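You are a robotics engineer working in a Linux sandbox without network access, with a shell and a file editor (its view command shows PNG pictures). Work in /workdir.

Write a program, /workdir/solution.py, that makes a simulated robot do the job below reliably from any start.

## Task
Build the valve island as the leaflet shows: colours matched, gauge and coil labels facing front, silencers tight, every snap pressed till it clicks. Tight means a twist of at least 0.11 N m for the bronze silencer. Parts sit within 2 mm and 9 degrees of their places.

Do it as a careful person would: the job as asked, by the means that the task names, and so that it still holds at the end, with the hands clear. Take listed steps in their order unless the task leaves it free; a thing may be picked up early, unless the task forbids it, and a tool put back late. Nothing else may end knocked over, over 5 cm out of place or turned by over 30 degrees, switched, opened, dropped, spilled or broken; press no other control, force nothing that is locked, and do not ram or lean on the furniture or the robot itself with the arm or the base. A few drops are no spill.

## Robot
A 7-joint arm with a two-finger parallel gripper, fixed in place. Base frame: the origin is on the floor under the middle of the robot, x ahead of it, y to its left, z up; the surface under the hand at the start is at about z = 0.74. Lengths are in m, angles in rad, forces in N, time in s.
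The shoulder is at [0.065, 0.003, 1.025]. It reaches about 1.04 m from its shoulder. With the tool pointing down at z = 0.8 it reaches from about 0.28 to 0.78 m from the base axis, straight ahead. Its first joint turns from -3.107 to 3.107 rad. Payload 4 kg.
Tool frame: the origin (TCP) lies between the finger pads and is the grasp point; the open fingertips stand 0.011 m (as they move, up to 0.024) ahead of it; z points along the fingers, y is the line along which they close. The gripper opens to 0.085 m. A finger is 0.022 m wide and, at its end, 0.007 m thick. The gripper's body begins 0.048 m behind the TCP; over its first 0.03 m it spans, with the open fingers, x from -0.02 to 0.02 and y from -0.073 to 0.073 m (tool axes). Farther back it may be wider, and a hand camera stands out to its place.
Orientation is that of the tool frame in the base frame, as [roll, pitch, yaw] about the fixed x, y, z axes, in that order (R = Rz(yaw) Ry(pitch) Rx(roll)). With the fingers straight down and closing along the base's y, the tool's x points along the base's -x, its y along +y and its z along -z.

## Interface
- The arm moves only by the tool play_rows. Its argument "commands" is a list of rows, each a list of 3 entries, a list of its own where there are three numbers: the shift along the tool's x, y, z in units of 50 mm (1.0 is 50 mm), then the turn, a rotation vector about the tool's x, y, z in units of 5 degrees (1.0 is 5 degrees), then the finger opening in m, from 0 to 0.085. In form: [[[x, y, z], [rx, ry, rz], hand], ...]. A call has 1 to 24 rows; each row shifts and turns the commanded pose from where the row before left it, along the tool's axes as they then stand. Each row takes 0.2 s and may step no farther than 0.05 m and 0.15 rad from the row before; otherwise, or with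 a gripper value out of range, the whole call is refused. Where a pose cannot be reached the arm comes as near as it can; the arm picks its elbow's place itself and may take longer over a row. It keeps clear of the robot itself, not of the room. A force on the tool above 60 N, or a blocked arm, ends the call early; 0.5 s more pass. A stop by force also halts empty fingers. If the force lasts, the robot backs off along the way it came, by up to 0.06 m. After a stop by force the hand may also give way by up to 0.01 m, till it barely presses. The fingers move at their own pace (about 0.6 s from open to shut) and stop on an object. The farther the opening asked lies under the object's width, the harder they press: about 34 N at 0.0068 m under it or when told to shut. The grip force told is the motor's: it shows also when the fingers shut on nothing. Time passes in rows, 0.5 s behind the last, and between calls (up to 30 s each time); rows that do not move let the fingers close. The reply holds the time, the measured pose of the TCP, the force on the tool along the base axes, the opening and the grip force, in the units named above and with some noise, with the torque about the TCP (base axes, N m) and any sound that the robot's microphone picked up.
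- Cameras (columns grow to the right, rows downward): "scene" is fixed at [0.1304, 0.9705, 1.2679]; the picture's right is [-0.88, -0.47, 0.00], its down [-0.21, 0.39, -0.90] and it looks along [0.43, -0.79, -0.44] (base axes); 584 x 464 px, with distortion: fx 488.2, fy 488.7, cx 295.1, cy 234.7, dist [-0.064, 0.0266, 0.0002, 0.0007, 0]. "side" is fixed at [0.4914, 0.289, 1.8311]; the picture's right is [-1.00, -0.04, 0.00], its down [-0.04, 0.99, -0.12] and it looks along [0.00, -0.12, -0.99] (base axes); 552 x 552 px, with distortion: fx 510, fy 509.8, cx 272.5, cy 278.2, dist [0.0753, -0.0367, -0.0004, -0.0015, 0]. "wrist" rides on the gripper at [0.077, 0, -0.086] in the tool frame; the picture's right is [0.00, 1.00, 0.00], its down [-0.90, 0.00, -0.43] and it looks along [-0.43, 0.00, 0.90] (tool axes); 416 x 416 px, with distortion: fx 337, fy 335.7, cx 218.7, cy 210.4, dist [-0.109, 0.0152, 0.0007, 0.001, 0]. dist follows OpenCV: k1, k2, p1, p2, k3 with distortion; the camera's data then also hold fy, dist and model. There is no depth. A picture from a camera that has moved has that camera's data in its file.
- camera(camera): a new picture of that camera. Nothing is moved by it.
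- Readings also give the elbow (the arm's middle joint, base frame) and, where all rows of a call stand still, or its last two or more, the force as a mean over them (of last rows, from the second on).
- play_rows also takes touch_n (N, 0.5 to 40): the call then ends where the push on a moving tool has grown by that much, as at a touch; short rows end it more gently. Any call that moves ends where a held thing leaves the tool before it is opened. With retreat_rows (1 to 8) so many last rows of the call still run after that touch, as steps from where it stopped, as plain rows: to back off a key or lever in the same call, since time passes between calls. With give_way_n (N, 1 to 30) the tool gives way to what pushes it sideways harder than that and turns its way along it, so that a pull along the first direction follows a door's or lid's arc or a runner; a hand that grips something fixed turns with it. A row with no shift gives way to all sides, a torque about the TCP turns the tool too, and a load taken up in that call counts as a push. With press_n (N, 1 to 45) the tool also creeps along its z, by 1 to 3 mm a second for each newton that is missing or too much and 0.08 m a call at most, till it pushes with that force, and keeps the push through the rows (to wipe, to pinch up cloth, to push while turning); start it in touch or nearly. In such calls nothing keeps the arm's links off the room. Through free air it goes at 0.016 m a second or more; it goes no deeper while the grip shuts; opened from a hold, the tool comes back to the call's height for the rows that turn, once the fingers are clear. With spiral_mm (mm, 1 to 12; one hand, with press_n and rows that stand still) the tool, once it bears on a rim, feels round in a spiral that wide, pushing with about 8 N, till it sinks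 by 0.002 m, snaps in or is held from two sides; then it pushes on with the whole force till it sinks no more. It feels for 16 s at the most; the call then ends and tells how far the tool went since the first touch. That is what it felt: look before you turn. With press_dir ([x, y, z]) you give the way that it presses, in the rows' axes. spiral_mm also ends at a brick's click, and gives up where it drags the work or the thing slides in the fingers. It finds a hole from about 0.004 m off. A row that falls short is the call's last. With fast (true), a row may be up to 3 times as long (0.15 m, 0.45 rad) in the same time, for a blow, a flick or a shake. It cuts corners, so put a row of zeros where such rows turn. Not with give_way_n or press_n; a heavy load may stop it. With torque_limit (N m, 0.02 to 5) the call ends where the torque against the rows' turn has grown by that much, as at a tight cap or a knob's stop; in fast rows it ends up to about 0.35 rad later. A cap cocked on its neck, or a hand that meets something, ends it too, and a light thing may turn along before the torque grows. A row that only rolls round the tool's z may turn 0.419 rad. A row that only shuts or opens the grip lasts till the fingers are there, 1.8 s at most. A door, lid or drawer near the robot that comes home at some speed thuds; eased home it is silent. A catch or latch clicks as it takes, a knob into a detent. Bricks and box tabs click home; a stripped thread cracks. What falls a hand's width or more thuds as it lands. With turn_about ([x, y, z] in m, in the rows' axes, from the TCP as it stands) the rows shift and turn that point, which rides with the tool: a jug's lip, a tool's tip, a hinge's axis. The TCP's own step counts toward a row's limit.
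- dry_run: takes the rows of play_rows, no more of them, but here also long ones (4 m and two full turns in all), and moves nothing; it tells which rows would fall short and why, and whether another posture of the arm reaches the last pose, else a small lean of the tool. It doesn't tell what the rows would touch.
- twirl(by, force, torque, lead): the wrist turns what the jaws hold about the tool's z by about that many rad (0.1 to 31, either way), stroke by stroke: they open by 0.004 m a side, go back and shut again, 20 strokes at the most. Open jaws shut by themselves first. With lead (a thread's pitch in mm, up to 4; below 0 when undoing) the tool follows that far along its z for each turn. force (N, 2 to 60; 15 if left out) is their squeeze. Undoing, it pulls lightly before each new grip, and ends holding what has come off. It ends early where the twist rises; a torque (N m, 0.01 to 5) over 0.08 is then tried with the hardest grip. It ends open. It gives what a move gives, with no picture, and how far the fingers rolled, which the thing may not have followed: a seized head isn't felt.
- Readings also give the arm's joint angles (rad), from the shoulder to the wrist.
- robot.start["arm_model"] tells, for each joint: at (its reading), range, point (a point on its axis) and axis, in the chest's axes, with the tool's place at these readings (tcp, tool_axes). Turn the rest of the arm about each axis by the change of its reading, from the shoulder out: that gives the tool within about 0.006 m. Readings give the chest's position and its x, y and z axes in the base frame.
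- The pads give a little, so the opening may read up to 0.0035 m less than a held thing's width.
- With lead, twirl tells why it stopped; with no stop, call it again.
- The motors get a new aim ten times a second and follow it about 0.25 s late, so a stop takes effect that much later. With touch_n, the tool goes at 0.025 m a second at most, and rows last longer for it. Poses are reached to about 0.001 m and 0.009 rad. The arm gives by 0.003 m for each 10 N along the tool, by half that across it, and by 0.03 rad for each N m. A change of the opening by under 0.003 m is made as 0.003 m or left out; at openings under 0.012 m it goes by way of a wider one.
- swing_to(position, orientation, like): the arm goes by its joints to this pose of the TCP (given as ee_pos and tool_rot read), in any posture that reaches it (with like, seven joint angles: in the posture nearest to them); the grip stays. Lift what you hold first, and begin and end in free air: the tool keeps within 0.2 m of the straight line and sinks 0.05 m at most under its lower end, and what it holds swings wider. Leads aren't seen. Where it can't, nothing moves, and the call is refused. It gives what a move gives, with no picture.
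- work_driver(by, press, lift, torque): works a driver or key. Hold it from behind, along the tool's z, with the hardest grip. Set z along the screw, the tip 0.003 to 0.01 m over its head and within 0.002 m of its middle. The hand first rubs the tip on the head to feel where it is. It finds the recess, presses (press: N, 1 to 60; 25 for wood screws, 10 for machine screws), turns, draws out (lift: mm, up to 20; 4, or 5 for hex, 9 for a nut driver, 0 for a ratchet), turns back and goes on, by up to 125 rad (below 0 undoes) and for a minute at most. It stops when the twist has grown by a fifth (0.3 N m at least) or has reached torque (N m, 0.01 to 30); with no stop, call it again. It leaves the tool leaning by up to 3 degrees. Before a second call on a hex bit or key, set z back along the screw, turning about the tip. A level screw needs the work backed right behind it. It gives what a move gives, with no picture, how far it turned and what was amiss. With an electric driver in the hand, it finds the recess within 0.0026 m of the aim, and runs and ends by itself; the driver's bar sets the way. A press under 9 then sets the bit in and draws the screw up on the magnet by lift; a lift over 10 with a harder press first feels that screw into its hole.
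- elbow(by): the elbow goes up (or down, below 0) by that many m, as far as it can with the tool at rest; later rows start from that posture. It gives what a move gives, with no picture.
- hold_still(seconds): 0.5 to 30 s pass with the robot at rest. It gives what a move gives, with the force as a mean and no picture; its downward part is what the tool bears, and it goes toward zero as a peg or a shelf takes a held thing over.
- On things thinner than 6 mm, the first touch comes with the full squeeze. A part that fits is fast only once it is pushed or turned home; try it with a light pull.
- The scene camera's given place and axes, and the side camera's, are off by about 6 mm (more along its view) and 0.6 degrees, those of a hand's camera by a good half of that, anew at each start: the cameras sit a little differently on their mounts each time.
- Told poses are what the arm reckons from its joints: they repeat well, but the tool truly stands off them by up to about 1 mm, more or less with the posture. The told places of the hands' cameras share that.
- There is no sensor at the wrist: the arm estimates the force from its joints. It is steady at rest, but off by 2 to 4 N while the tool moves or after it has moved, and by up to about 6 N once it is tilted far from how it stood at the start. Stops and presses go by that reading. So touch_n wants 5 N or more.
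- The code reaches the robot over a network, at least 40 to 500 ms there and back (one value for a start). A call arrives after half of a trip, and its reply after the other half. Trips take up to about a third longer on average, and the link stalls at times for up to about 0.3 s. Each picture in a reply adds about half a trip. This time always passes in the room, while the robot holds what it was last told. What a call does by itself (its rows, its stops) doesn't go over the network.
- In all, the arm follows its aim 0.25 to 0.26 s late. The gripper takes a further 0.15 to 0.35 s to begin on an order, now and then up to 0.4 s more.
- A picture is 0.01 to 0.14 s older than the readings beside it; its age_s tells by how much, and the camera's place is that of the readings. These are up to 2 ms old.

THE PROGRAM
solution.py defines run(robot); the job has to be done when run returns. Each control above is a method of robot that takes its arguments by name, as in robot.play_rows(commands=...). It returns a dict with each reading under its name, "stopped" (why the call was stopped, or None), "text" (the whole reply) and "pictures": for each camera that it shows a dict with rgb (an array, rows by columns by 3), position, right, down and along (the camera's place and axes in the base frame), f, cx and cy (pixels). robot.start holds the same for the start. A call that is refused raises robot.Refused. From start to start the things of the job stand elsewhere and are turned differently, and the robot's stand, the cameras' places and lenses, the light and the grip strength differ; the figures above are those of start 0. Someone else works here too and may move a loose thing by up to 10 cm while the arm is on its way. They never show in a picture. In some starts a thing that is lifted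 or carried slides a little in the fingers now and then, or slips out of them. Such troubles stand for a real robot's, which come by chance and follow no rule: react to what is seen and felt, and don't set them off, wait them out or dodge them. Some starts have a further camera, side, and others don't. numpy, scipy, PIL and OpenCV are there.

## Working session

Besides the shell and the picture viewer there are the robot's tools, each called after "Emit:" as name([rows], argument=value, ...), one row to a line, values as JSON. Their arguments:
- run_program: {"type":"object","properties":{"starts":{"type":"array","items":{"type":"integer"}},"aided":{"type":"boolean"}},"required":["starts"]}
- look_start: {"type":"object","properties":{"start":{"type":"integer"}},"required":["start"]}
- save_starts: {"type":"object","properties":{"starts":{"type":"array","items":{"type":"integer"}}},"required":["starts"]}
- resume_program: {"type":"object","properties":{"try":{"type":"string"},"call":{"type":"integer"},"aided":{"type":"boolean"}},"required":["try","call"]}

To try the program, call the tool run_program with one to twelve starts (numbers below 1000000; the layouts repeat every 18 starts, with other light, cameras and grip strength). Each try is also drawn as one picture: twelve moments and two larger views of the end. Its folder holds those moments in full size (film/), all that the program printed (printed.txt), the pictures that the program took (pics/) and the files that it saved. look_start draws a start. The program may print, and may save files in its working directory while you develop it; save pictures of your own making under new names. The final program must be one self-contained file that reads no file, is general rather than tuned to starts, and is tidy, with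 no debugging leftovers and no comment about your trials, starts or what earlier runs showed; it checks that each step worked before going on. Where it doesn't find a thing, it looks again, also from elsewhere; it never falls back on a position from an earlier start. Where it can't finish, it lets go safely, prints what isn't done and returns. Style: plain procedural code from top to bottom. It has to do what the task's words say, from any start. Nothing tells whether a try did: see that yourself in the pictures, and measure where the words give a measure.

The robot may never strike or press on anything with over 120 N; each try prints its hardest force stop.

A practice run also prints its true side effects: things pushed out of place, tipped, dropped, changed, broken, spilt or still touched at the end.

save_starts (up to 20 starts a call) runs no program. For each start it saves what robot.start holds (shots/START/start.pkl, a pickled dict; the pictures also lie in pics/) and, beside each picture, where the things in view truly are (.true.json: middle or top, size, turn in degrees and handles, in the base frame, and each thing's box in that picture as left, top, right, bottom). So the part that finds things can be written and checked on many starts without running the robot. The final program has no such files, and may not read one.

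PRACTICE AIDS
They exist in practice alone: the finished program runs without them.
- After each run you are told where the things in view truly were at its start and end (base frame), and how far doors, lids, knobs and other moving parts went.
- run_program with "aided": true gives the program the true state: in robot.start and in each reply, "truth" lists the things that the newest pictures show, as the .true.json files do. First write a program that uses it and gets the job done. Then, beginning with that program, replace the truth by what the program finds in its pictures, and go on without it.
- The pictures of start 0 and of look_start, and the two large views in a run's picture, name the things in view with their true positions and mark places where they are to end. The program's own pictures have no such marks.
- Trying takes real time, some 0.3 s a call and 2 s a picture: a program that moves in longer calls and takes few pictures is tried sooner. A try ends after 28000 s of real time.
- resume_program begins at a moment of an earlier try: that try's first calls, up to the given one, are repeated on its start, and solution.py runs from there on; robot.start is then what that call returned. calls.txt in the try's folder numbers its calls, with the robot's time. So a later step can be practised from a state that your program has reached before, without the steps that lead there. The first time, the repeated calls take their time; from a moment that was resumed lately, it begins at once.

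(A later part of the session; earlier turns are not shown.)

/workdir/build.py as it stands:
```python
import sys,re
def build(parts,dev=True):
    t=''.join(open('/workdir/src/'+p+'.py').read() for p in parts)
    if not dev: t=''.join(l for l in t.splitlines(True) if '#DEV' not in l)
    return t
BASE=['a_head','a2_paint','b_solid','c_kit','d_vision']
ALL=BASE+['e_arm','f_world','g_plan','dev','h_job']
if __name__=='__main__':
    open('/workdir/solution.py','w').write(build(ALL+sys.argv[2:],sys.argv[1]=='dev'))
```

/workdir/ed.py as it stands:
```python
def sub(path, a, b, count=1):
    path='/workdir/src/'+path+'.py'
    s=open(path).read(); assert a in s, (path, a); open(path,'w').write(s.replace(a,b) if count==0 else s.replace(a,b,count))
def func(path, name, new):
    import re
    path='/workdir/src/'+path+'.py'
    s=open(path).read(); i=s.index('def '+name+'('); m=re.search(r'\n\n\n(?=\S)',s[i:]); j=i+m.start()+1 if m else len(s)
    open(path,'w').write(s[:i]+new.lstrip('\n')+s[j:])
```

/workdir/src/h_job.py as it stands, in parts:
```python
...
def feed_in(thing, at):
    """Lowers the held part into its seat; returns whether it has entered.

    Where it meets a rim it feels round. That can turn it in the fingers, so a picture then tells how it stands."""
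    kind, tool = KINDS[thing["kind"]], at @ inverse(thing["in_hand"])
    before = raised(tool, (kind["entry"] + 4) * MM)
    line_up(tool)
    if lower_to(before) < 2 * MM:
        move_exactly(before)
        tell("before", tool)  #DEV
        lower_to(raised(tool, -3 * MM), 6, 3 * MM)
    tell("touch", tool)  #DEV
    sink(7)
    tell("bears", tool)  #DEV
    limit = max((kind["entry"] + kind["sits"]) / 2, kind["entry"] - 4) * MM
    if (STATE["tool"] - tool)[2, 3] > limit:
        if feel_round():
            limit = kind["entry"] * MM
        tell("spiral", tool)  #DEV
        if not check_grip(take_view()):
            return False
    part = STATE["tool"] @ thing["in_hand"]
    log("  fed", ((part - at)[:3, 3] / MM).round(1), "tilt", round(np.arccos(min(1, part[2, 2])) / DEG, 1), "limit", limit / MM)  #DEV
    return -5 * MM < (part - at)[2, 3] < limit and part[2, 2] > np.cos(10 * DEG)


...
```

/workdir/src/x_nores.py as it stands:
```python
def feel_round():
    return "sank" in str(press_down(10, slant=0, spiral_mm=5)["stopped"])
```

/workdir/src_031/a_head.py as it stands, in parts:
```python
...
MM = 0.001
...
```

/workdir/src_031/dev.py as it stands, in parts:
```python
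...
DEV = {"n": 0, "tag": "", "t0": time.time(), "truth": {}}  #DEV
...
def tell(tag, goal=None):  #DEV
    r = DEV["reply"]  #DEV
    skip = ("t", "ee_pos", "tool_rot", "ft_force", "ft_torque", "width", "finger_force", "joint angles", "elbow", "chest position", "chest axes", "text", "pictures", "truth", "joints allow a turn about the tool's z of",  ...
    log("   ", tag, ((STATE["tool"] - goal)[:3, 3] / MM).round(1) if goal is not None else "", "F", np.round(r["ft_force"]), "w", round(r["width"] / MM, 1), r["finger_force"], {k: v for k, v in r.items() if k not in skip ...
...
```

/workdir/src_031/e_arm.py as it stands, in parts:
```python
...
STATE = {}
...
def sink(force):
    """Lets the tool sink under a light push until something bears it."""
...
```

Emit:
run_program(starts=[55000,55001,55002,55003,55004,55005])

```text
start 55000: the program ran to its end; ended at 1386 s after 626 calls; force stops 0; side effects: none; picture: runs/047_start55000/film.png
truly, at the start (base frame, m): black solenoid coil middle [0.495, 0.391, 0.754], turned -93.0 degrees; black solenoid coil middle [0.391, 0.315, 0.754], turned -117.0 degrees; black solenoid coil middle [0.539, -0.016, 0.754], turned -98.0 degrees; black solenoid coil middle [0.618, -0.148, 0.754], turned -88.0 degrees; red clamp valve middle [0.66, 0.532, 0.769], turned -77.0 degrees; red coil cap middle [0.444, 0.42, 0.747], turned 0.0 degrees; yellow clamp valve middle [0.618, 0.422, 0.754], turned 119.0 degrees; yellow coil cap middle [0.419, 0.031, 0.747], turned -48.0 degrees; green clamp valve middle [0.619, -0.024, 0.769], turned -92.0 degrees; green coil cap middle [0.385, 0.263, 0.747], turned 70.0 degrees; blue clamp valve middle [0.702, -0.123, 0.769], turned -69.0 degrees; blue coil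 cap middle [0.379, 0.076, 0.747], turned -1.0 degrees; black blanking plate middle [0.501, -0.158, 0.748], turned -177.0 degrees; bronze silencer middle [0.715, 0.43, 0.78], turned -90.0 degrees; bronze silencer middle [0.715, 0.37, 0.78], turned -90.0 degrees; pressure gauge middle [0.715, -0.03, 0.781], turned -90.0 degrees
truly, at the end (base frame, m): black solenoid coil middle [0.566, 0.291, 0.808], turned -90.0 degrees; black solenoid coil middle [0.566, 0.246, 0.808], turned -90.0 degrees; black solenoid coil middle [0.566, 0.2, 0.808], turned -90.0 degrees; black solenoid coil middle [0.566, 0.108, 0.808], turned -90.0 degrees; red clamp valve middle [0.585, 0.292, 0.8], turned -90.0 degrees; red coil cap middle [0.571, 0.292, 0.829], turned -68.0 degrees; yellow clamp valve middle [0.585, 0.246, 0.8], turned -90.0 degrees; yellow coil cap middle [0.571, 0.246, 0.829], turned -17.0 degrees; green clamp valve middle [0.585, 0.2, 0.8], turned -90.0 degrees; green coil cap middle [0.571, 0.2, 0.829], turned 38.0 degrees; blue clamp valve middle [0.585, 0.108, 0.8], turned -90.0 degrees; blue coil cap middle [0.571, 0.108, 0.829], turned 1.0 degrees; black blanking plate middle [0.585, 0.154, 0.779], turned -90.0 degrees; bronze silencer middle [0.563, 0.346, 0.787], turned -53.0 degrees; bronze silencer middle [0.609, 0.346, 0.787], turned -92.0 degrees; pressure gauge middle [0.607, 0.054, 0.787], turned -91.0 degrees
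Red cap: it slipped out of the fingers.
The valve island is built.

start 55001: the program ran to its end; ended at 1180 s after 571 calls; force stops 0; side effects: none; picture: runs/047_start55001/film.png
truly, at the start (base frame, m): black solenoid coil middle [0.511, 0.552, 0.754], turned -110.0 degrees; black solenoid coil middle [0.41, 0.417, 0.754], turned -102.0 degrees; black solenoid coil middle [0.54, -0.022, 0.754], turned -109.0 degrees; black solenoid coil middle [0.539, -0.146, 0.754], turned -99.0 degrees; red clamp valve middle [0.616, 0.505, 0.769], turned -91.0 degrees; red coil cap middle [0.482, 0.438, 0.747], turned 153.0 degrees; yellow clamp valve middle [0.622, 0.415, 0.769], turned -115.0 degrees; yellow coil cap middle [0.67, 0.139, 0.747], turned 98.0 degrees; green clamp valve middle [0.634, -0.036, 0.769], turned -71.0 degrees; green coil cap middle [0.49, -0.094, 0.747], turned -41.0 degrees; blue clamp valve middle [0.636, -0.124, 0.754], turned 33.0 degrees; blue coil cap middle [0.378, 0.124, 0.747], turned 96.0 degrees; black blanking plate middle [0.759, -0.199, 0.748], turned 113.0 degrees; bronze silencer middle [0.715, 0.43, 0.78], turned -90.0 degrees; bronze silencer middle [0.715, 0.37, 0.78], turned -90.0 degrees; pressure gauge middle [0.715, -0.03, 0.781], turned -90.0 degrees
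truly, at the end (base frame, m): black solenoid coil middle [0.566, 0.108, 0.808], turned -90.0 degrees; black solenoid coil middle [0.566, 0.292, 0.808], turned -91.0 degrees; black solenoid coil middle [0.566, 0.246, 0.808], turned -90.0 degrees; black solenoid coil middle [0.566, 0.2, 0.808], turned -90.0 degrees; red clamp valve middle [0.585, 0.292, 0.8], turned -90.0 degrees; red coil cap middle [0.571, 0.292, 0.829], turned 136.0 degrees; yellow clamp valve middle [0.585, 0.246, 0.8], turned -90.0 degrees; yellow coil cap middle [0.571, 0.246, 0.829], turned 112.0 degrees; green clamp valve middle [0.585, 0.2, 0.8], turned -90.0 degrees; green coil cap middle [0.571, 0.2, 0.829], turned -8.0 degrees; blue clamp valve middle [0.585, 0.108, 0.8], turned -90.0 degrees; blue coil cap middle [0.571, 0.108, 0.829], turned 93.0 degrees; black blanking plate middle [0.585, 0.154, 0.779], turned -90.0 degrees; bronze silencer middle [0.563, 0.346, 0.787], turned -65.0 degrees; bronze silencer middle [0.609, 0.346, 0.787], turned -88.0 degrees; pressure gauge middle [0.607, 0.054, 0.787], turned -90.0 degrees
The valve island is built.

start 55002: the program ran to its end; ended at 1472 s after 608 calls; force stops 0; side effects: none; picture: runs/047_start55002/film.png
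truly, at the start (base frame, m): black solenoid coil middle [0.476, 0.412, 0.754], turned -81.0 degrees; black solenoid coil middle [0.533, 0.442, 0.754], turned -75.0 degrees; black solenoid coil middle [0.442, -0.011, 0.754], turned -60.0 degrees; black solenoid coil middle [0.581, -0.081, 0.754], turned -64.0 degrees; red clamp valve middle [0.724, 0.516, 0.754], turned -145.0 degrees; red coil cap middle [0.485, 0.094, 0.747], turned -31.0 degrees; yellow clamp valve middle [0.646, 0.432, 0.769], turned -85.0 degrees; yellow coil cap middle [0.623, 0.486, 0.747], turned -53.0 degrees; green clamp valve middle [0.675, -0.041, 0.769], turned -90.0 degrees; green coil cap middle [0.449, 0.251, 0.747], turned -154.0 degrees; blue clamp valve middle [0.698, -0.136, 0.754], turned -156.0 degrees; blue coil cap middle [0.516, 0.247, 0.747], turned 54.0 degrees; black blanking plate middle [0.411, 0.177, 0.748], turned 141.0 degrees; bronze silencer middle [0.765, 0.43, 0.78], turned -90.0 degrees; bronze silencer middle [0.765, 0.37, 0.78], turned -90.0 degrees; pressure gauge middle [0.765, -0.03, 0.781], turned -90.0 degrees
truly, at the end (base frame, m): black solenoid coil middle [0.616, 0.246, 0.808], turned -90.0 degrees; black solenoid coil middle [0.616, 0.292, 0.808], turned -90.0 degrees; black solenoid coil middle [0.616, 0.2, 0.808], turned -90.0 degrees; black solenoid coil middle [0.616, 0.108, 0.808], turned -90.0 degrees; red clamp valve middle [0.635, 0.292, 0.8], turned -90.0 degrees; red coil cap middle [0.621, 0.292, 0.829], turned -14.0 degrees; yellow clamp valve middle [0.635, 0.246, 0.8], turned -90.0 degrees; yellow coil cap middle [0.621, 0.246, 0.829], turned -68.0 degrees; green clamp valve middle [0.635, 0.2, 0.8], turned -91.0 degrees;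 green coil cap middle [0.621, 0.2, 0.829], turned -171.0 degrees; blue clamp valve middle [0.635, 0.108, 0.8], turned -90.0 degrees; blue coil cap middle [0.621, 0.108, 0.829], turned 37.0 degrees; black blanking plate middle [0.635, 0.154, 0.779], turned -90.0 degrees; bronze silencer middle [0.613, 0.346, 0.787], turned -117.0 degrees; bronze silencer middle [0.659, 0.346, 0.787], turned -89.0 degrees; pressure gauge middle [0.657, 0.054, 0.787], turned -90.0 degrees
Red valve: it slipped out of the fingers.
The valve island is built.

start 55003: the program ran to its end; ended at 1243 s after 582 calls; force stops 0; side effects: none; picture: runs/047_start55003/film.png
truly, at the start (base frame, m): black solenoid coil middle [0.578, 0.43, 0.754], turned -91.0 degrees; black solenoid coil middle [0.417, 0.333, 0.754], turned -113.0 degrees; black solenoid coil middle [0.445, -0.129, 0.754], turned -69.0 degrees; black solenoid coil middle [0.509, -0.246, 0.754], turned -116.0 degrees; red clamp valve middle [0.665, 0.44, 0.769], turned -68.0 degrees; red coil cap middle [0.473, 0.009, 0.747], turned 36.0 degrees; yellow clamp valve middle [0.632, 0.323, 0.769], turned -110.0 degrees; yellow coil cap middle [0.396, 0.148, 0.747], turned 165.0 degrees; green clamp valve middle [0.617, -0.138, 0.769], turned -68.0 degrees; green coil cap middle [0.47, -0.037, 0.747], turned -41.0 degrees; blue clamp valve middle [0.714, -0.232, 0.769], turned -92.0 degrees; blue coil cap middle [0.368, 0.224, 0.747], turned 52.0 degrees; black blanking plate middle [0.706, 0.144, 0.748], turned 19.0 degrees; bronze silencer middle [0.715, 0.33, 0.78], turned -90.0 degrees; bronze silencer middle [0.715, 0.27, 0.78], turned -90.0 degrees; pressure gauge middle [0.715, -0.13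, 0.781], turned -90.0 degrees
truly, at the end (base frame, m): black solenoid coil middle [0.566, 0.145, 0.808], turned -90.0 degrees; black solenoid coil middle [0.566, 0.192, 0.808], turned -90.0 degrees; black solenoid coil middle [0.566, 0.1, 0.808], turned -90.0 degrees; black solenoid coil middle [0.566, 0.008, 0.808], turned -90.0 degrees; red clamp valve middle [0.585, 0.192, 0.8], turned -90.0 degrees; red coil cap middle [0.571, 0.192, 0.829], turned 49.0 degrees; yellow clamp valve middle [0.585, 0.146, 0.8], turned -90.0 degrees; yellow coil cap middle [0.571, 0.146, 0.829], turned 152.0 degrees; green clamp valve middle [0.585, 0.1, 0.8], turned -90.0 degrees; green coil cap middle [0.571, 0.1, 0.829], turned -25.0 degrees; blue clamp valve middle [0.585, 0.008, 0.8], turned -90.0 degrees; blue coil cap middle [0.571, 0.008, 0.829], turned 22.0 degrees; black blanking plate middle [0.585, 0.054, 0.779], turned -90.0 degrees; bronze silencer middle [0.563, 0.246, 0.787], turned -53.0 degrees; bronze silencer middle [0.609, 0.246, 0.787], turned -90.0 degrees; pressure gauge middle [0.607, -0.046, 0.787], turned -90.0 degrees
Gauge: it slipped out of the fingers.
The valve island is built.

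start 55004: the program ran to its end; ended at 1148 s after 584 calls; force stops 0; side effects: none; picture: runs/047_start55004/film.png
truly, at the start (base frame, m): black solenoid coil middle [0.478, 0.148, 0.754], turned -54.0 degrees; black solenoid coil middle [0.601, 0.213, 0.754], turned -108.0 degrees; black solenoid coil middle [0.521, -0.294, 0.754], turned -90.0 degrees; black solenoid coil middle [0.535, -0.376, 0.754], turned -114.0 degrees; red clamp valve middle [0.792, 0.255, 0.769], turned -123.0 degrees; red coil cap middle [0.756, -0.029, 0.747], turned 60.0 degrees; yellow clamp valve middle [0.678, 0.166, 0.769], turned -130.0 degrees; yellow coil cap middle [0.537, 0.29, 0.747], turned -174.0 degrees; green clamp valve middle [0.66, -0.278, 0.769], turned -82.0 degrees; green coil cap middle [0.371, -0.25, 0.747], turned -78.0 degrees; blue clamp valve middle [0.708, -0.395, 0.754], turned 5.0 degrees; blue coil cap middle [0.483, -0.019, 0.747], turned -142.0 degrees; black blanking plate middle [0.546, -0.112, 0.748], turned -119.0 degrees; bronze silencer middle [0.765, 0.18, 0.78], turned -90.0 degrees; bronze silencer middle [0.765, 0.12, 0.78], turned -90.0 degrees; pressure gauge middle [0.765, -0.28, 0.781], turned -90.0 degrees
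truly, at the end (base frame, m): black solenoid coil middle [0.616, -0.004, 0.808], turned -90.0 degrees; black solenoid coil middle [0.616, 0.042, 0.808], turned -90.0 degrees; black solenoid coil middle [0.615, -0.051, 0.808], turned -90.0 degrees; black solenoid coil middle [0.616, -0.142, 0.808], turned -90.0 degrees; red clamp valve middle [0.635, 0.042, 0.8], turned -90.0 degrees; red coil cap middle [0.621, 0.042, 0.829], turned 61.0 degrees; yellow clamp valve middle [0.635, -0.004, 0.8], turned -91.0 degrees; yellow coil cap middle [0.621, -0.004, 0.829], turned 158.0 degrees; green clamp valve middle [0.635, -0.05, 0.799], turned -90.0 degrees; green coil cap middle [0.621, -0.05, 0.829], turned -33.0 degrees; blue clamp valve middle [0.635, -0.142, 0.8], turned -90.0 degrees; blue coil cap middle [0.621, -0.142, 0.829], turned -160.0 degrees; black blanking plate middle [0.635, -0.096, 0.779], turned -90.0 degrees; bronze silencer middle [0.613, 0.096, 0.787], turned -113.0 degrees; bronze silencer middle [0.659, 0.096, 0.787], turned -81.0 degrees; pressure gauge middle [0.657, -0.196, 0.787], turned -90.0 degrees
Green valve: it may have come loose.
The valve island is built.

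start 55005: the program ran to its end; ended at 1203 s after 555 calls; force stops 0; side effects: none; picture: runs/047_start55005/film.png
truly, at the start (base frame, m): black solenoid coil middle [0.481, 0.277, 0.754], turned 51.0 degrees; black solenoid coil middle [0.435, 0.191, 0.754], turned -58.0 degrees; black solenoid coil middle [0.538, -0.049, 0.754], turned -60.0 degrees; black solenoid coil middle [0.45, -0.189, 0.754], turned -122.0 degrees; red clamp valve middle [0.74, 0.358, 0.769], turned -98.0 degrees; red coil cap middle [0.525, -0.294, 0.747], turned -29.0 degrees; yellow clamp valve middle [0.671, 0.286, 0.769], turned -99.0 degrees; yellow coil cap middle [0.526, 0.226, 0.747], turned -162.0 degrees; green clamp valve middle [0.674, -0.162, 0.754], turned -49.0 degrees; green coil cap middle [0.554, -0.103, 0.747], turned 85.0 degrees; blue clamp valve middle [0.666, -0.285, 0.769], turned -103.0 degrees; blue coil cap middle [0.378, 0.049, 0.747], turned 133.0 degrees; black blanking plate middle [0.62, -0.412, 0.748], turned -119.0 degrees; bronze silencer middle [0.765, 0.28, 0.78], turned -90.0 degrees; bronze silencer middle [0.765, 0.22, 0.78], turned -90.0 degrees; pressure gauge middle [0.765, -0.18, 0.781], turned -90.0 degrees
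truly, at the end (base frame, m): black solenoid coil middle [0.616, 0.05, 0.808], turned -91.0 degrees; black solenoid coil middle [0.616, 0.142, 0.808], turned -90.0 degrees; black solenoid coil middle [0.616, 0.096, 0.808], turned -90.0 degrees; black solenoid coil middle [0.616, -0.042, 0.808], turned -90.0 degrees; red clamp valve middle [0.635, 0.142, 0.8], turned -90.0 degrees; red coil cap middle [0.621, 0.142, 0.829], turned 11.0 degrees; yellow clamp valve middle [0.635, 0.096, 0.8], turned -90.0 degrees; yellow coil cap middle [0.621, 0.096, 0.829], turned -175.0 degrees; green clamp valve middle [0.635, 0.05, 0.8], turned -90.0 degrees; green coil cap middle [0.621, 0.05, 0.829], turned 98.0 degrees; blue clamp valve middle [0.635, -0.042, 0.8], turned -90.0 degrees; blue coil cap middle [0.621, -0.042, 0.829], turned 116.0 degrees; black blanking plate middle [0.635, 0.004, 0.779], turned -90.0 degrees; bronze silencer middle [0.613, 0.196, 0.787], turned -128.0 degrees; bronze silencer middle [0.659, 0.196, 0.787], turned -89.0 degrees; pressure gauge middle [0.657, -0.096, 0.787], turned -90.0 degrees
The valve island is built.
```

```bash
cd /workdir && grep -B1 -A1 "resync" runs/047_*/log.txt | cut -c1-230; echo; grep -B3 "JUMP" runs/047_*/log.txt | cut -c1-200; echo;  grep -B12 -A28 "pop" runs/047_start55004/log.txt | cut -c1-200
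```

```text
runs/047_start55002/log.txt-[368s v28]     bears [-0.9  0.5  5.8] F [-5. -1.  7.] w 64.0 41.7  
runs/047_start55002/log.txt:[387s v28]     resync  F [1. 1. 0.] w 64.0 41.1  stop
runs/047_start55002/log.txt-[387s v28]     spiral [-2.1  0.   0.9] F [1. 1. 0.] w 64.0 41.1  stop
--
runs/047_start55002/log.txt-[638s v44]     bears [-0.5  0.4 33.8] F [-4.  2.  7.] w 24.0 37.4  
runs/047_start55002/log.txt:[661s v44]     resync  F [-2.  2. -0.] w 24.0 37.0  stop
runs/047_start55002/log.txt-[661s v44]     spiral [-0.9  0.9  0.6] F [-2.  2. -0.] w 24.0 37.0  stop
--
runs/047_start55002/log.txt-[1323s v72]     bears [ 0.1 -0.3 17.2] F [-3.  0.  8.] w 18.8 41.4  
runs/047_start55002/log.txt:[1342s v72]     resync  F [ 0.  1. -1.] w 18.8 40.8  stop
runs/047_start55002/log.txt-[1342s v72]     spiral [-3.6  5.9 14.7] F [ 0.  1. -1.] w 18.8 40.8  stop
--
runs/047_start55003/log.txt-[244s v24]     bears [-0.6  0.8  5.5] F [-3.  1.  6.] w 63.8 28.4  
runs/047_start55003/log.txt:[263s v24]     resync  F [ 1.  1. -0.] w 63.8 27.9  stop
runs/047_start55003/log.txt-[263s v24]     spiral [-1.2  0.6  1.4] F [ 1.  1. -0.] w 63.8 27.9  stop
--
runs/047_start55004/log.txt-[451s v40]    . pop  w 0.024 [0.6189, -0.0501, 0.8308]
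runs/047_start55004/log.txt:[453s v40]     resync  F [-0. -1.  1.] w 24.0 38.6  stop
runs/047_start55004/log.txt-[453s v40]     spiral [0.3 0.1 0. ] F [-0. -1.  1.] w 24.0 38.6  stop

runs/047_start55000/log.txt-[159s v16]    . snap  w 0.0281 [0.5858, 0.2912, 0.8019]
runs/047_start55000/log.txt-[159s v16]     press 24  F [ 2. -5. 23.] w 28.1 28.5  
runs/047_start55000/log.txt-[160s v16]     eased  F [ 2. -4.  4.] w 28.1 28.4  
runs/047_start55000/log.txt:[164s v16]     JUMP [-0.8  2.  19.3] F [ 2.  0. -1.] w 40.5 0.0  
--
runs/047_start55000/log.txt-[256s v22]    . snap  w 0.0648 [0.5848, 0.2445, 0.7888]
runs/047_start55000/log.txt-[256s v22]     press 33  F [ 5. -0. 31.] w 64.8 30.8  
runs/047_start55000/log.txt-[258s v22]     eased  F [ 3. -0.  3.] w 64.8 30.6  
runs/047_start55000/log.txt:[262s v22]     JUMP [-2.7 -0.3 16.8] F [ 0.  1. -1.] w 76.4 0.0  
--
runs/047_start55000/log.txt-[476s v37]     bears [2.3 1.2 3.5] F [4. 2. 5.] w 24.0 26.9  
runs/047_start55000/log.txt-[476s v37]   fed [2.3 1.4 3.5] tilt 0.3 limit 31.0
runs/047_start55000/log.txt-[478s v37]     eased  F [ 6.  3. -0.] w 24.0 26.2  
runs/047_start55000/log.txt:[481s v37]     JUMP [-1.8 -1.1 20.5] F [3. 0. 1.] w 33.2 0.2  
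--
runs/047_start55002/log.txt-[271s v22]    . snap  w 0.064 [0.6351, 0.2844, 0.797]
runs/047_start55002/log.txt-[271s v22]     press 24  F [ 2.  1. 23.] w 64.0 40.5  
runs/047_start55002/log.txt-[273s v22]     eased  F [-0. -1.  5.] w 64.0 40.2  
runs/047_start55002/log.txt:[277s v22]     JUMP [-1.9  2.2 16.1] F [-2.  2. -0.] w 76.5 0.1  
--
runs/047_start55002/log.txt-[326s v25]    . snap  w 0.064 [0.6351, 0.2436, 0.7932]
runs/047_start55002/log.txt-[326s v25]     press 24  F [-4.  5. 23.] w 64.0 41.5  
runs/047_start55002/log.txt-[327s v25]     eased  F [-6.  4.  6.] w 64.0 41.3  
runs/047_start55002/log.txt:[332s v25]     JUMP [ 1.2 -1.8 16.6] F [-1.  3. -0.] w 76.8 0.1  
--
runs/047_start55002/log.txt-[1459s v80]    . snap  w 0.04 [0.652, 0.0537, 0.8138]
runs/047_start55002/log.txt-[1459s v80]     press 21  F [ 2.  1. 18.] w 40.0 37.2  
runs/047_start55002/log.txt-[1461s v80]     eased  F [2. 2. 3.] w 40.0 36.6  
runs/047_start55002/log.txt:[1465s v80]     JUMP [-2.9  0.  16.5] F [ 1.  2. -4.] w 47.2 0.1  
--
runs/047_start55003/log.txt-[267s v25]    . snap  w 0.0638 [0.5853, 0.1004, 0.7911]
runs/047_start55003/log.txt-[267s v25]     press 24  F [ 2.  2. 23.] w 63.8 28.5  
runs/047_start55003/log.txt-[269s v25]     eased  F [2. 3. 2.] w 63.8 28.4  
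runs/047_start55003/log.txt:[273s v25]     JUMP [-1.8 -2.1 18.9] F [ 0. -0. -2.] w 76.0 0.1  
--
runs/047_start55003/log.txt-[727s v63]     bears [-0.9  1.2  5.5] F [-5. -0.  6.] w 19.8 24.5  
runs/047_start55003/log.txt-[727s v63]   fed [-1.   1.2  5.5] tilt 0.1 limit 6.65
runs/047_start55003/log.txt-[728s v63]     eased  F [-5.  1.  3.] w 19.8 24.9  
runs/047_start55003/log.txt:[732s v63]     JUMP [ 2.2 -0.6 18.6] F [-0.  0. -2.] w 31.5 0.0  
--
runs/047_start55004/log.txt-[98s v13]    . snap  w 0.0281 [0.6346, -0.0958, 0.796]
runs/047_start55004/log.txt-[98s v13]     press 24  F [-2. -2. 25.] w 28.1 36.4  
runs/047_start55004/log.txt-[100s v13]     eased  F [-1. -2.  5.] w 28.1 36.3  
runs/047_start55004/log.txt:[103s v13]     JUMP [-1.4  1.5 16. ] F [-2.  1. -1.] w 40.0 0.0  
--
runs/047_start55004/log.txt-[140s v17]    . snap  w 0.064 [0.6347, 0.0396, 0.7907]
runs/047_start55004/log.txt-[140s v17]     press 24  F [ 1.  1. 18.] w 64.0 40.8  
runs/047_start55004/log.txt-[141s v17]     eased  F [-1. -0.  4.] w 64.0 40.0  
runs/047_start55004/log.txt:[144s v17]     JUMP [-2.  -0.5 17.8] F [-2.  0.  0.] w 75.6 0.1  
--
runs/047_start55004/log.txt-[239s v25]    . snap  w 0.064 [0.6346, -0.0498, 0.7919]
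runs/047_start55004/log.txt-[239s v25]     press 24  F [ 1.  4. 22.] w 64.0 41.1  
runs/047_start55004/log.txt-[240s v25]     eased  F [1. 2. 1.] w 64.0 41.4  
runs/047_start55004/log.txt:[244s v25]     JUMP [ 0.1 -2.  18.9] F [-2. -0. -0.] w 76.8 0.1  
--
runs/047_start55004/log.txt-[1097s v77]     fingertips [2.  0.  0.6] F [-2.  0.  6.] w 0.0 22.2  
runs/047_start55004/log.txt-[1099s v77]    . snap  w 0.0 [0.6123, -0.1946, 0.8216]
runs/047_start55004/log.txt-[1099s v77]     press 20  F [ 2.  0. 16.] w 0.0 31.5  
runs/047_start55004/log.txt:[1101s v77]     JUMP [-1.5 -1.4 17.5] F [-0. -0. -0.] w 0.0 22.7  
--
runs/047_start55005/log.txt-[524s v43]     bears [-0.9 -0.9  0.5] F [-6. -4.  6.] w 16.7 37.7  
runs/047_start55005/log.txt-[524s v43]   fed [-1.  -0.9  0.5] tilt 0.3 limit 4.5
runs/047_start55005/log.txt-[526s v43]     eased  F [-7. -3.  5.] w 16.7 37.4  
runs/047_start55005/log.txt:[529s v43]     JUMP [ 1.9  1.3 18.8] F [-1. -0. -0.] w 25.9 0.1  

[408s v38] == coil on the green valve
[408s v38]   plan coil 2 [ 0.5213 -0.2936  0.7538] cost 1.2 w24 tip [ 0. -0. 13.] h-0 l0 o36 -> home h-0 l-0 o33
[412s v39]   twins [1.92 1.19 1.29 1.13]
[412s v39]   plan coil 2 [ 0.521  -0.2938  0.7538] cost 1.2 w24 tip [ 0. -0. 13.] h-0 l-0 o36 -> home h-0 l-0 o33
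[417s v39]     down [-0.   0.2 -0.7] F [-2.  0. -0.] w 35.6 0.0  
[419s v39]     shut [ 0.1  0.2 -0.3] F [-2.  1.  0.] w 24.0 38.6  
[426s v40]   grip 1.36 [-0.   0.1  0.1] [ 0.  -0.2  0. ] w 0.024 [1.36 1.28 0.78 0.5  0.36 1.14 0.82]
[426s v40]   aim 0.77 [-0.2024 -0.1112  0.0003]
[426s v40] MISS coil on the green valve [-2.1026 -0.3867  0.    ]
[429s v40]     before [-0.2  0.1 39.1] F [-1.  0. -0.] w 24.0 38.5  
[430s v40]     touch [-0.2  0.1 34.9] F [-2. -0.  0.] w 24.0 38.8  stop
[432s v40]     bears [ 0.4  0.3 34.4] F [-2. -0.  1.] w 24.0 38.7  
[451s v40]    . pop  w 0.024 [0.6189, -0.0501, 0.8308]
[453s v40]     resync  F [-0. -1.  1.] w 24.0 38.6  stop
[453s v40]     spiral [0.3 0.1 0. ] F [-0. -1.  1.] w 24.0 38.6  stop
[454s v41]   grip 1.1 [0.  0.1 0. ] [-0. -0.  0.] w 0.024 [1.1  1.02 0.7  0.61 0.56 0.83 0.58]
[454s v41]   fed [ 0.9 -0.1 -0. ] tilt 0.9 limit 31.0
[455s v41]     eased  F [-0. -1.  3.] w 24.0 38.2  
[457s v41]    . snap  w 0.0328 [0.6185, -0.0504, 0.8298]
[462s v42]   check e/c/s 0.87 0.82 0.90 [-0.2 -0.6  0.1] [-0.  -0.9  0.1]
[462s v42] == green valve
[462s v42]   plan green valve [ 0.635  -0.0498  0.7993] cost 7.9 w28 tip [ 0. 16. 15.] h-0 l-0 o33 -> home h-0 l-0 o33
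[467s v43]   plan green valve [ 0.6344 -0.05    0.7993] cost 7.9 w28 tip [ 0. 16. 15.] h0 l0 o33 -> home h-0 l-0 o33
[473s v43]     down [-0.1  0.3  0.2] F [-1. -1.  1.] w 32.8 0.1  
[475s v43]     shut [-0.1  0.2  0.6] F [-2. -1.  3.] w 28.1 40.3  
[476s v43]     pull [0. 0. 0.] F [-1. -1.  1.] w 28.1 40.0  stop
[477s v43]     eased  F [-4. -1.  5.] w 28.1 40.5  
[485s v44]   check e/c/s 0.79 0.93 0.70 [-0.4 -0.3  0.4] [ 0.1 -0.2  0.2]
[485s v44] == coil on the blue valve
[485s v44]   plan coil 1 [ 0.535  -0.3765  0.7538] cost 0.5 w24 tip [ 0. -0. 13.] h-24 l0 o36 -> home h-0 l-0 o36
[491s v45]   twins [1.91 1.19 1.3  1.06]
[491s v45]   plan coil 1 [ 0.5351 -0.3762  0.7538] cost 0.4 w24 tip [ 0. -0. 13.] h-24 l0 o36 -> home h-0 l-0 o36
[496s v45]     down [0.4 0.2 0.9] F [-1.  0.  0.] w 36.9 0.1  
[497s v45]     shut [0.4 0.2 0.7] F [-1.  0.  0.] w 24.0 38.8  
[504s v46]   grip 1.34 [-0.3  0.1 -0. ] [ 0. -0.  0.] w 0.024 [1.34 1.26 0.7  0.37 0.32 1.13 0.75]
[504s v46]   aim 0.88 [-0.1902 -0.2125  0.0002]
[504s v46] MISS coil on the blue valve [-2.3387  1.78    0.    ]
[511s v46]     before [ 0.5 -0.3 38.6] F [-2. -1. -0.] w 24.0 38.7  
[512s v46]     touch [-0.6 -0.2 34.9] F [-2. -1.  0.] w 24.0 38.5  stop
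[514s v46]     bears [-0.4 -0.2 34.8] F [-3. -0.  5.] w 24.0 38.1  
[518s v46]    .  stopped in row 6: it sank and bears again, or is held from two sides; the commanded pose is now the measured one w 0.024 [0.621, -0.1413, 0.8319]
```

```bash
cd /workdir && python - <<'E'
from ed import *
sub('h_job','''        if feel_round():
            limit = kind["entry"] * MM
''','''        sink(11)
        tell("bears more", tool)  #DEV
        if (STATE["tool"] - tool)[2, 3] > limit and feel_round():
            limit = kind["entry"] * MM
''')
sub('h_job','''    Where it meets a rim it feels round. That can turn it in the fingers, so a picture then tells how it stands."""''',
'''    On a rim it is pushed a little harder and then feels round. That can turn it, so a picture tells how it stands."""''')
E
python build.py dev x_miss2; grep -c "spiral" runs/047_*/log.txt
```

```text
runs/047_start55000/log.txt:8
runs/047_start55001/log.txt:6
runs/047_start55002/log.txt:8
runs/047_start55003/log.txt:10
runs/047_start55004/log.txt:10
runs/047_start55005/log.txt:5
```

Emit:
run_program(starts=[55002,55003,55004,55006,55007,55008])

```text
start 55002: the program ran to its end; ended at 1539 s after 653 calls; force stops 0; side effects: none; picture: runs/048_start55002/film.png
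truly, at the start (base frame, m): black solenoid coil middle [0.476, 0.412, 0.754], turned -81.0 degrees; black solenoid coil middle [0.533, 0.442, 0.754], turned -75.0 degrees; black solenoid coil middle [0.442, -0.011, 0.754], turned -60.0 degrees; black solenoid coil middle [0.581, -0.081, 0.754], turned -64.0 degrees; red clamp valve middle [0.724, 0.516, 0.754], turned -145.0 degrees; red coil cap middle [0.485, 0.094, 0.747], turned -31.0 degrees; yellow clamp valve middle [0.646, 0.432, 0.769], turned -85.0 degrees; yellow coil cap middle [0.623, 0.486, 0.747], turned -53.0 degrees; green clamp valve middle [0.675, -0.041, 0.769], turned -90.0 degrees; green coil cap middle [0.449, 0.251, 0.747], turned -154.0 degrees; blue clamp valve middle [0.698, -0.136, 0.754], turned -156.0 degrees; blue coil cap middle [0.516, 0.247, 0.747], turned 54.0 degrees; black blanking plate middle [0.411, 0.177, 0.748], turned 141.0 degrees; bronze silencer middle [0.765, 0.43, 0.78], turned -90.0 degrees; bronze silencer middle [0.765, 0.37, 0.78], turned -90.0 degrees; pressure gauge middle [0.765, -0.03, 0.781], turned -90.0 degrees
truly, at the end (base frame, m): black solenoid coil middle [0.616, 0.246, 0.808], turned -91.0 degrees; black solenoid coil middle [0.616, 0.292, 0.808], turned -90.0 degrees; black solenoid coil middle [0.616, 0.2, 0.808], turned -90.0 degrees; black solenoid coil middle [0.616, 0.108, 0.808], turned -90.0 degrees; red clamp valve middle [0.635, 0.292, 0.8], turned -90.0 degrees; red coil cap middle [0.621, 0.292, 0.829], turned -17.0 degrees; yellow clamp valve middle [0.635, 0.246, 0.8], turned -90.0 degrees; yellow coil cap middle [0.621, 0.246, 0.829], turned -68.0 degrees; green clamp valve middle [0.635, 0.2, 0.8], turned -91.0 degrees;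 green coil cap middle [0.621, 0.2, 0.829], turned -170.0 degrees; blue clamp valve middle [0.635, 0.108, 0.8], turned -90.0 degrees; blue coil cap middle [0.621, 0.108, 0.829], turned 39.0 degrees; black blanking plate middle [0.635, 0.154, 0.779], turned -90.0 degrees; bronze silencer middle [0.613, 0.346, 0.787], turned -116.0 degrees; bronze silencer middle [0.659, 0.346, 0.787], turned -87.0 degrees; pressure gauge middle [0.657, 0.054, 0.787], turned -90.0 degrees
Push-in fitting: it had shifted in the fingers.
The valve island is built.

start 55003: the program ran to its end; ended at 1220 s after 577 calls; force stops 0; side effects: none; picture: runs/048_start55003/film.png
truly, at the start (base frame, m): black solenoid coil middle [0.578, 0.43, 0.754], turned -91.0 degrees; black solenoid coil middle [0.417, 0.333, 0.754], turned -113.0 degrees; black solenoid coil middle [0.445, -0.129, 0.754], turned -69.0 degrees; black solenoid coil middle [0.509, -0.246, 0.754], turned -116.0 degrees; red clamp valve middle [0.665, 0.44, 0.769], turned -68.0 degrees; red coil cap middle [0.473, 0.009, 0.747], turned 36.0 degrees; yellow clamp valve middle [0.632, 0.323, 0.769], turned -110.0 degrees; yellow coil cap middle [0.396, 0.148, 0.747], turned 165.0 degrees; green clamp valve middle [0.617, -0.138, 0.769], turned -68.0 degrees; green coil cap middle [0.47, -0.037, 0.747], turned -41.0 degrees; blue clamp valve middle [0.714, -0.232, 0.769], turned -92.0 degrees; blue coil cap middle [0.368, 0.224, 0.747], turned 52.0 degrees; black blanking plate middle [0.706, 0.144, 0.748], turned 19.0 degrees; bronze silencer middle [0.715, 0.33, 0.78], turned -90.0 degrees; bronze silencer middle [0.715, 0.27, 0.78], turned -90.0 degrees; pressure gauge middle [0.715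, -0.13, 0.781], turned -90.0 degrees
truly, at the end (base frame, m): black solenoid coil middle [0.566, 0.145, 0.808], turned -90.0 degrees; black solenoid coil middle [0.566, 0.192, 0.808], turned -90.0 degrees; black solenoid coil middle [0.566, 0.1, 0.808], turned -90.0 degrees; black solenoid coil middle [0.566, 0.008, 0.808], turned -90.0 degrees; red clamp valve middle [0.585, 0.192, 0.8], turned -90.0 degrees; red coil cap middle [0.571, 0.192, 0.829], turned 51.0 degrees; yellow clamp valve middle [0.585, 0.146, 0.8], turned -90.0 degrees; yellow coil cap middle [0.571, 0.146, 0.829], turned 172.0 degrees; green clamp valve middle [0.585, 0.1, 0.8], turned -90.0 degrees; green coil cap middle [0.571, 0.1, 0.829], turned -25.0 degrees; blue clamp valve middle [0.585, 0.008, 0.8], turned -90.0 degrees; blue coil cap middle [0.571, 0.008, 0.829], turned 21.0 degrees; black blanking plate middle [0.585, 0.054, 0.779], turned -90.0 degrees; bronze silencer middle [0.563, 0.246, 0.787], turned -56.0 degrees; bronze silencer middle [0.609, 0.246, 0.787], turned -75.0 degrees; pressure gauge middle [0.607, -0.046, 0.787], turned -90.0 degrees
The valve island is built.

start 55004: the program ran to its end; ended at 1132 s after 596 calls; force stops 0; side effects: none; picture: runs/048_start55004/film.png
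truly, at the start (base frame, m): black solenoid coil middle [0.478, 0.148, 0.754], turned -54.0 degrees; black solenoid coil middle [0.601, 0.213, 0.754], turned -108.0 degrees; black solenoid coil middle [0.521, -0.294, 0.754], turned -90.0 degrees; black solenoid coil middle [0.535, -0.376, 0.754], turned -114.0 degrees; red clamp valve middle [0.792, 0.255, 0.769], turned -123.0 degrees; red coil cap middle [0.756, -0.029, 0.747], turned 60.0 degrees; yellow clamp valve middle [0.678, 0.166, 0.769], turned -130.0 degrees; yellow coil cap middle [0.537, 0.29, 0.747], turned -174.0 degrees; green clamp valve middle [0.66, -0.278, 0.769], turned -82.0 degrees; green coil cap middle [0.371, -0.25, 0.747], turned -78.0 degrees; blue clamp valve middle [0.708, -0.395, 0.754], turned 5.0 degrees; blue coil cap middle [0.483, -0.019, 0.747], turned -142.0 degrees; black blanking plate middle [0.546, -0.112, 0.748], turned -119.0 degrees; bronze silencer middle [0.765, 0.18, 0.78], turned -90.0 degrees; bronze silencer middle [0.765, 0.12, 0.78], turned -90.0 degrees; pressure gauge middle [0.765, -0.28, 0.781], turned -90.0 degrees
truly, at the end (base frame, m): black solenoid coil middle [0.616, -0.004, 0.808], turned -90.0 degrees; black solenoid coil middle [0.616, 0.042, 0.808], turned -90.0 degrees; black solenoid coil middle [0.616, -0.051, 0.808], turned -90.0 degrees; black solenoid coil middle [0.616, -0.142, 0.808], turned -90.0 degrees; red clamp valve middle [0.635, 0.042, 0.8], turned -90.0 degrees; red coil cap middle [0.621, 0.042, 0.829], turned 59.0 degrees; yellow clamp valve middle [0.635, -0.004, 0.8], turned -90.0 degrees; yellow coil cap middle [0.621, -0.004, 0.829], turned 157.0 degrees; green clamp valve middle [0.635, -0.05, 0.8], turned -90.0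 degrees; green coil cap middle [0.621, -0.05, 0.829], turned -31.0 degrees; blue clamp valve middle [0.635, -0.142, 0.8], turned -89.0 degrees; blue coil cap middle [0.621, -0.142, 0.829], turned -162.0 degrees; black blanking plate middle [0.635, -0.096, 0.779], turned -90.0 degrees; bronze silencer middle [0.613, 0.096, 0.787], turned -114.0 degrees; bronze silencer middle [0.659, 0.096, 0.787], turned -78.0 degrees; pressure gauge middle [0.657, -0.196, 0.787], turned -90.0 degrees
The valve island is built.

start 55006: the program ran to its end; ended at 1204 s after 626 calls; force stops 0; side effects: none; picture: runs/048_start55006/film.png
truly, at the start (base frame, m): black solenoid coil middle [0.451, 0.523, 0.754], turned 2.0 degrees; black solenoid coil middle [0.382, 0.35, 0.754], turned -121.0 degrees; black solenoid coil middle [0.409, -0.005, 0.754], turned -99.0 degrees; black solenoid coil middle [0.531, -0.057, 0.754], turned -122.0 degrees; red clamp valve middle [0.72, 0.527, 0.769], turned -85.0 degrees; red coil cap middle [0.409, 0.476, 0.747], turned 143.0 degrees; yellow clamp valve middle [0.6, 0.439, 0.769], turned -96.0 degrees; yellow coil cap middle [0.642, 0.578, 0.747], turned 101.0 degrees; green clamp valve middle [0.612, -0.027, 0.754], turned 101.0 degrees; green coil cap middle [0.488, 0.191, 0.747], turned -129.0 degrees; blue clamp valve middle [0.613, -0.129, 0.754], turned 7.0 degrees; blue coil cap middle [0.398, 0.301, 0.747], turned -119.0 degrees; black blanking plate middle [0.3, -0.053, 0.748], turned -131.0 degrees; bronze silencer middle [0.715, 0.43, 0.78], turned -90.0 degrees; bronze silencer middle [0.715, 0.37, 0.78], turned -90.0 degrees; pressure gauge middle [0.715, -0.03, 0.781], turned -90.0 degrees
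truly, at the end (base frame, m): black solenoid coil middle [0.566, 0.108, 0.808], turned -90.0 degrees; black solenoid coil middle [0.566, 0.292, 0.808], turned -90.0 degrees; black solenoid coil middle [0.566, 0.246, 0.808], turned -90.0 degrees; black solenoid coil middle [0.566, 0.199, 0.808], turned -90.0 degrees; red clamp valve middle [0.585, 0.292, 0.8], turned -90.0 degrees; red coil cap middle [0.571, 0.292, 0.829], turned 112.0 degrees; yellow clamp valve middle [0.585, 0.246, 0.8], turned -90.0 degrees; yellow coil cap middle [0.571, 0.246, 0.829], turned 129.0 degrees; green clamp valve middle [0.585, 0.2, 0.8], turned -90.0 degrees; green coil cap middle [0.571, 0.2, 0.829], turned -144.0 degrees; blue clamp valve middle [0.585, 0.108, 0.8], turned -90.0 degrees; blue coil cap middle [0.571, 0.108, 0.829], turned -150.0 degrees; black blanking plate middle [0.585, 0.154, 0.779], turned -90.0 degrees; bronze silencer middle [0.563, 0.346, 0.787], turned -53.0 degrees; bronze silencer middle [0.609, 0.346, 0.787], turned -89.0 degrees; pressure gauge middle [0.607, 0.054, 0.787], turned -90.0 degrees
The valve island is built.

start 55007: the program ran to its end; ended at 1180 s after 613 calls; force stops 0; side effects: none; picture: runs/048_start55007/film.png
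truly, at the start (base frame, m): black solenoid coil middle [0.439, 0.492, 0.754], turned -117.0 degrees; black solenoid coil middle [0.387, 0.381, 0.754], turned -97.0 degrees; black solenoid coil middle [0.488, -0.054, 0.754], turned -123.0 degrees; black solenoid coil middle [0.487, 0.004, 0.754], turned -165.0 degrees; red clamp valve middle [0.597, 0.536, 0.769], turned -99.0 degrees; red coil cap middle [0.673, 0.178, 0.747], turned 159.0 degrees; yellow clamp valve middle [0.631, 0.458, 0.754], turned 73.0 degrees; yellow coil cap middle [0.667, 0.276, 0.747], turned 107.0 degrees; green clamp valve middle [0.633, -0.029, 0.769], turned -90.0 degrees; green coil cap middle [0.308, 0.306, 0.747], turned 66.0 degrees; blue clamp valve middle [0.641, -0.11, 0.769], turned -120.0 degrees; blue coil cap middle [0.382, 0.208, 0.747], turned 39.0 degrees; black blanking plate middle [0.657, 0.061, 0.748], turned -167.0 degrees; bronze silencer middle [0.715, 0.43, 0.78], turned -90.0 degrees; bronze silencer middle [0.715, 0.37, 0.78], turned -90.0 degrees; pressure gauge middle [0.715, -0.03, 0.781], turned -90.0 degrees
truly, at the end (base frame, m): black solenoid coil middle [0.566, 0.108, 0.808], turned -90.0 degrees; black solenoid coil middle [0.566, 0.292, 0.808], turned -90.0 degrees; black solenoid coil middle [0.566, 0.2, 0.808], turned -90.0 degrees; black solenoid coil middle [0.566, 0.246, 0.808], turned -90.0 degrees; red clamp valve middle [0.585, 0.292, 0.8], turned -90.0 degrees; red coil cap middle [0.571, 0.292, 0.829], turned 173.0 degrees; yellow clamp valve middle [0.585, 0.246, 0.8], turned -90.0 degrees; yellow coil cap middle [0.571, 0.246, 0.829], turned 103.0 degrees; green clamp valve middle [0.585, 0.2, 0.8], turned -90.0 degrees; green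 coil cap middle [0.571, 0.2, 0.829], turned 36.0 degrees; blue clamp valve middle [0.585, 0.108, 0.8], turned -90.0 degrees; blue coil cap middle [0.571, 0.108, 0.829], turned 26.0 degrees; black blanking plate middle [0.585, 0.154, 0.779], turned -90.0 degrees; bronze silencer middle [0.563, 0.346, 0.787], turned -55.0 degrees; bronze silencer middle [0.609, 0.346, 0.787], turned -86.0 degrees; pressure gauge middle [0.607, 0.054, 0.787], turned -90.0 degrees
Yellow valve: the fingers did not shut on it.
The valve island is built.

start 55008: the program ran to its end; ended at 1441 s after 736 calls; force stops 0; side effects: none; picture: runs/048_start55008/film.png
truly, at the start (base frame, m): black solenoid coil middle [0.391, 0.455, 0.754], turned -109.0 degrees; black solenoid coil middle [0.444, 0.389, 0.754], turned -49.0 degrees; black solenoid coil middle [0.481, -0.001, 0.754], turned -113.0 degrees; black solenoid coil middle [0.444, -0.078, 0.754], turned -105.0 degrees; red clamp valve middle [0.643, 0.539, 0.769], turned -82.0 degrees; red coil cap middle [0.459, 0.339, 0.747], turned -64.0 degrees; yellow clamp valve middle [0.627, 0.482, 0.769], turned -76.0 degrees; yellow coil cap middle [0.696, 0.155, 0.747], turned 97.0 degrees; green clamp valve middle [0.62, 0.028, 0.769], turned -81.0 degrees; green coil cap middle [0.505, 0.124, 0.747], turned -114.0 degrees; blue clamp valve middle [0.619, -0.047, 0.769], turned -85.0 degrees; blue coil cap middle [0.42, 0.086, 0.747], turned 138.0 degrees; black blanking plate middle [0.644, -0.137, 0.748], turned 174.0 degrees; bronze silencer middle [0.715, 0.48, 0.78], turned -90.0 degrees; bronze silencer middle [0.715, 0.42, 0.78], turned -90.0 degrees; pressure gauge middle [0.715, 0.02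, 0.781], turned -90.0 degrees
truly, at the end (base frame, m): black solenoid coil middle [0.567, 0.296, 0.808], turned -90.0 degrees; black solenoid coil middle [0.566, 0.342, 0.808], turned -91.0 degrees; black solenoid coil middle [0.566, 0.25, 0.808], turned -90.0 degrees; black solenoid coil middle [0.566, 0.158, 0.808], turned -90.0 degrees; red clamp valve middle [0.585, 0.342, 0.8], turned -90.0 degrees; red coil cap middle [0.571, 0.342, 0.829], turned -80.0 degrees; yellow clamp valve middle [0.585, 0.296, 0.8], turned -90.0 degrees; yellow coil cap middle [0.571, 0.296, 0.829], turned 100.0 degrees; green clamp valve middle [0.585, 0.25, 0.8], turned -91.0 degrees; green coil cap middle [0.571, 0.25, 0.829], turned -102.0 degrees; blue clamp valve middle [0.585, 0.158, 0.8], turned -90.0 degrees; blue coil cap middle [0.571, 0.158, 0.829], turned 140.0 degrees; black blanking plate middle [0.585, 0.204, 0.779], turned -90.0 degrees; bronze silencer middle [0.609, 0.396, 0.787], turned -88.0 degrees; bronze silencer middle [0.563, 0.396, 0.787], turned -57.0 degrees; pressure gauge middle [0.607, 0.104, 0.787], turned -90.0 degrees
Red valve: it slipped out of the fingers.
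Coil on the green valve: it slipped out of the fingers.
Coil on the green valve: no way to take it was found.
Coil on the green valve: it slipped out of the fingers.
Gauge: it slipped out of the fingers.
The valve island is built.
```

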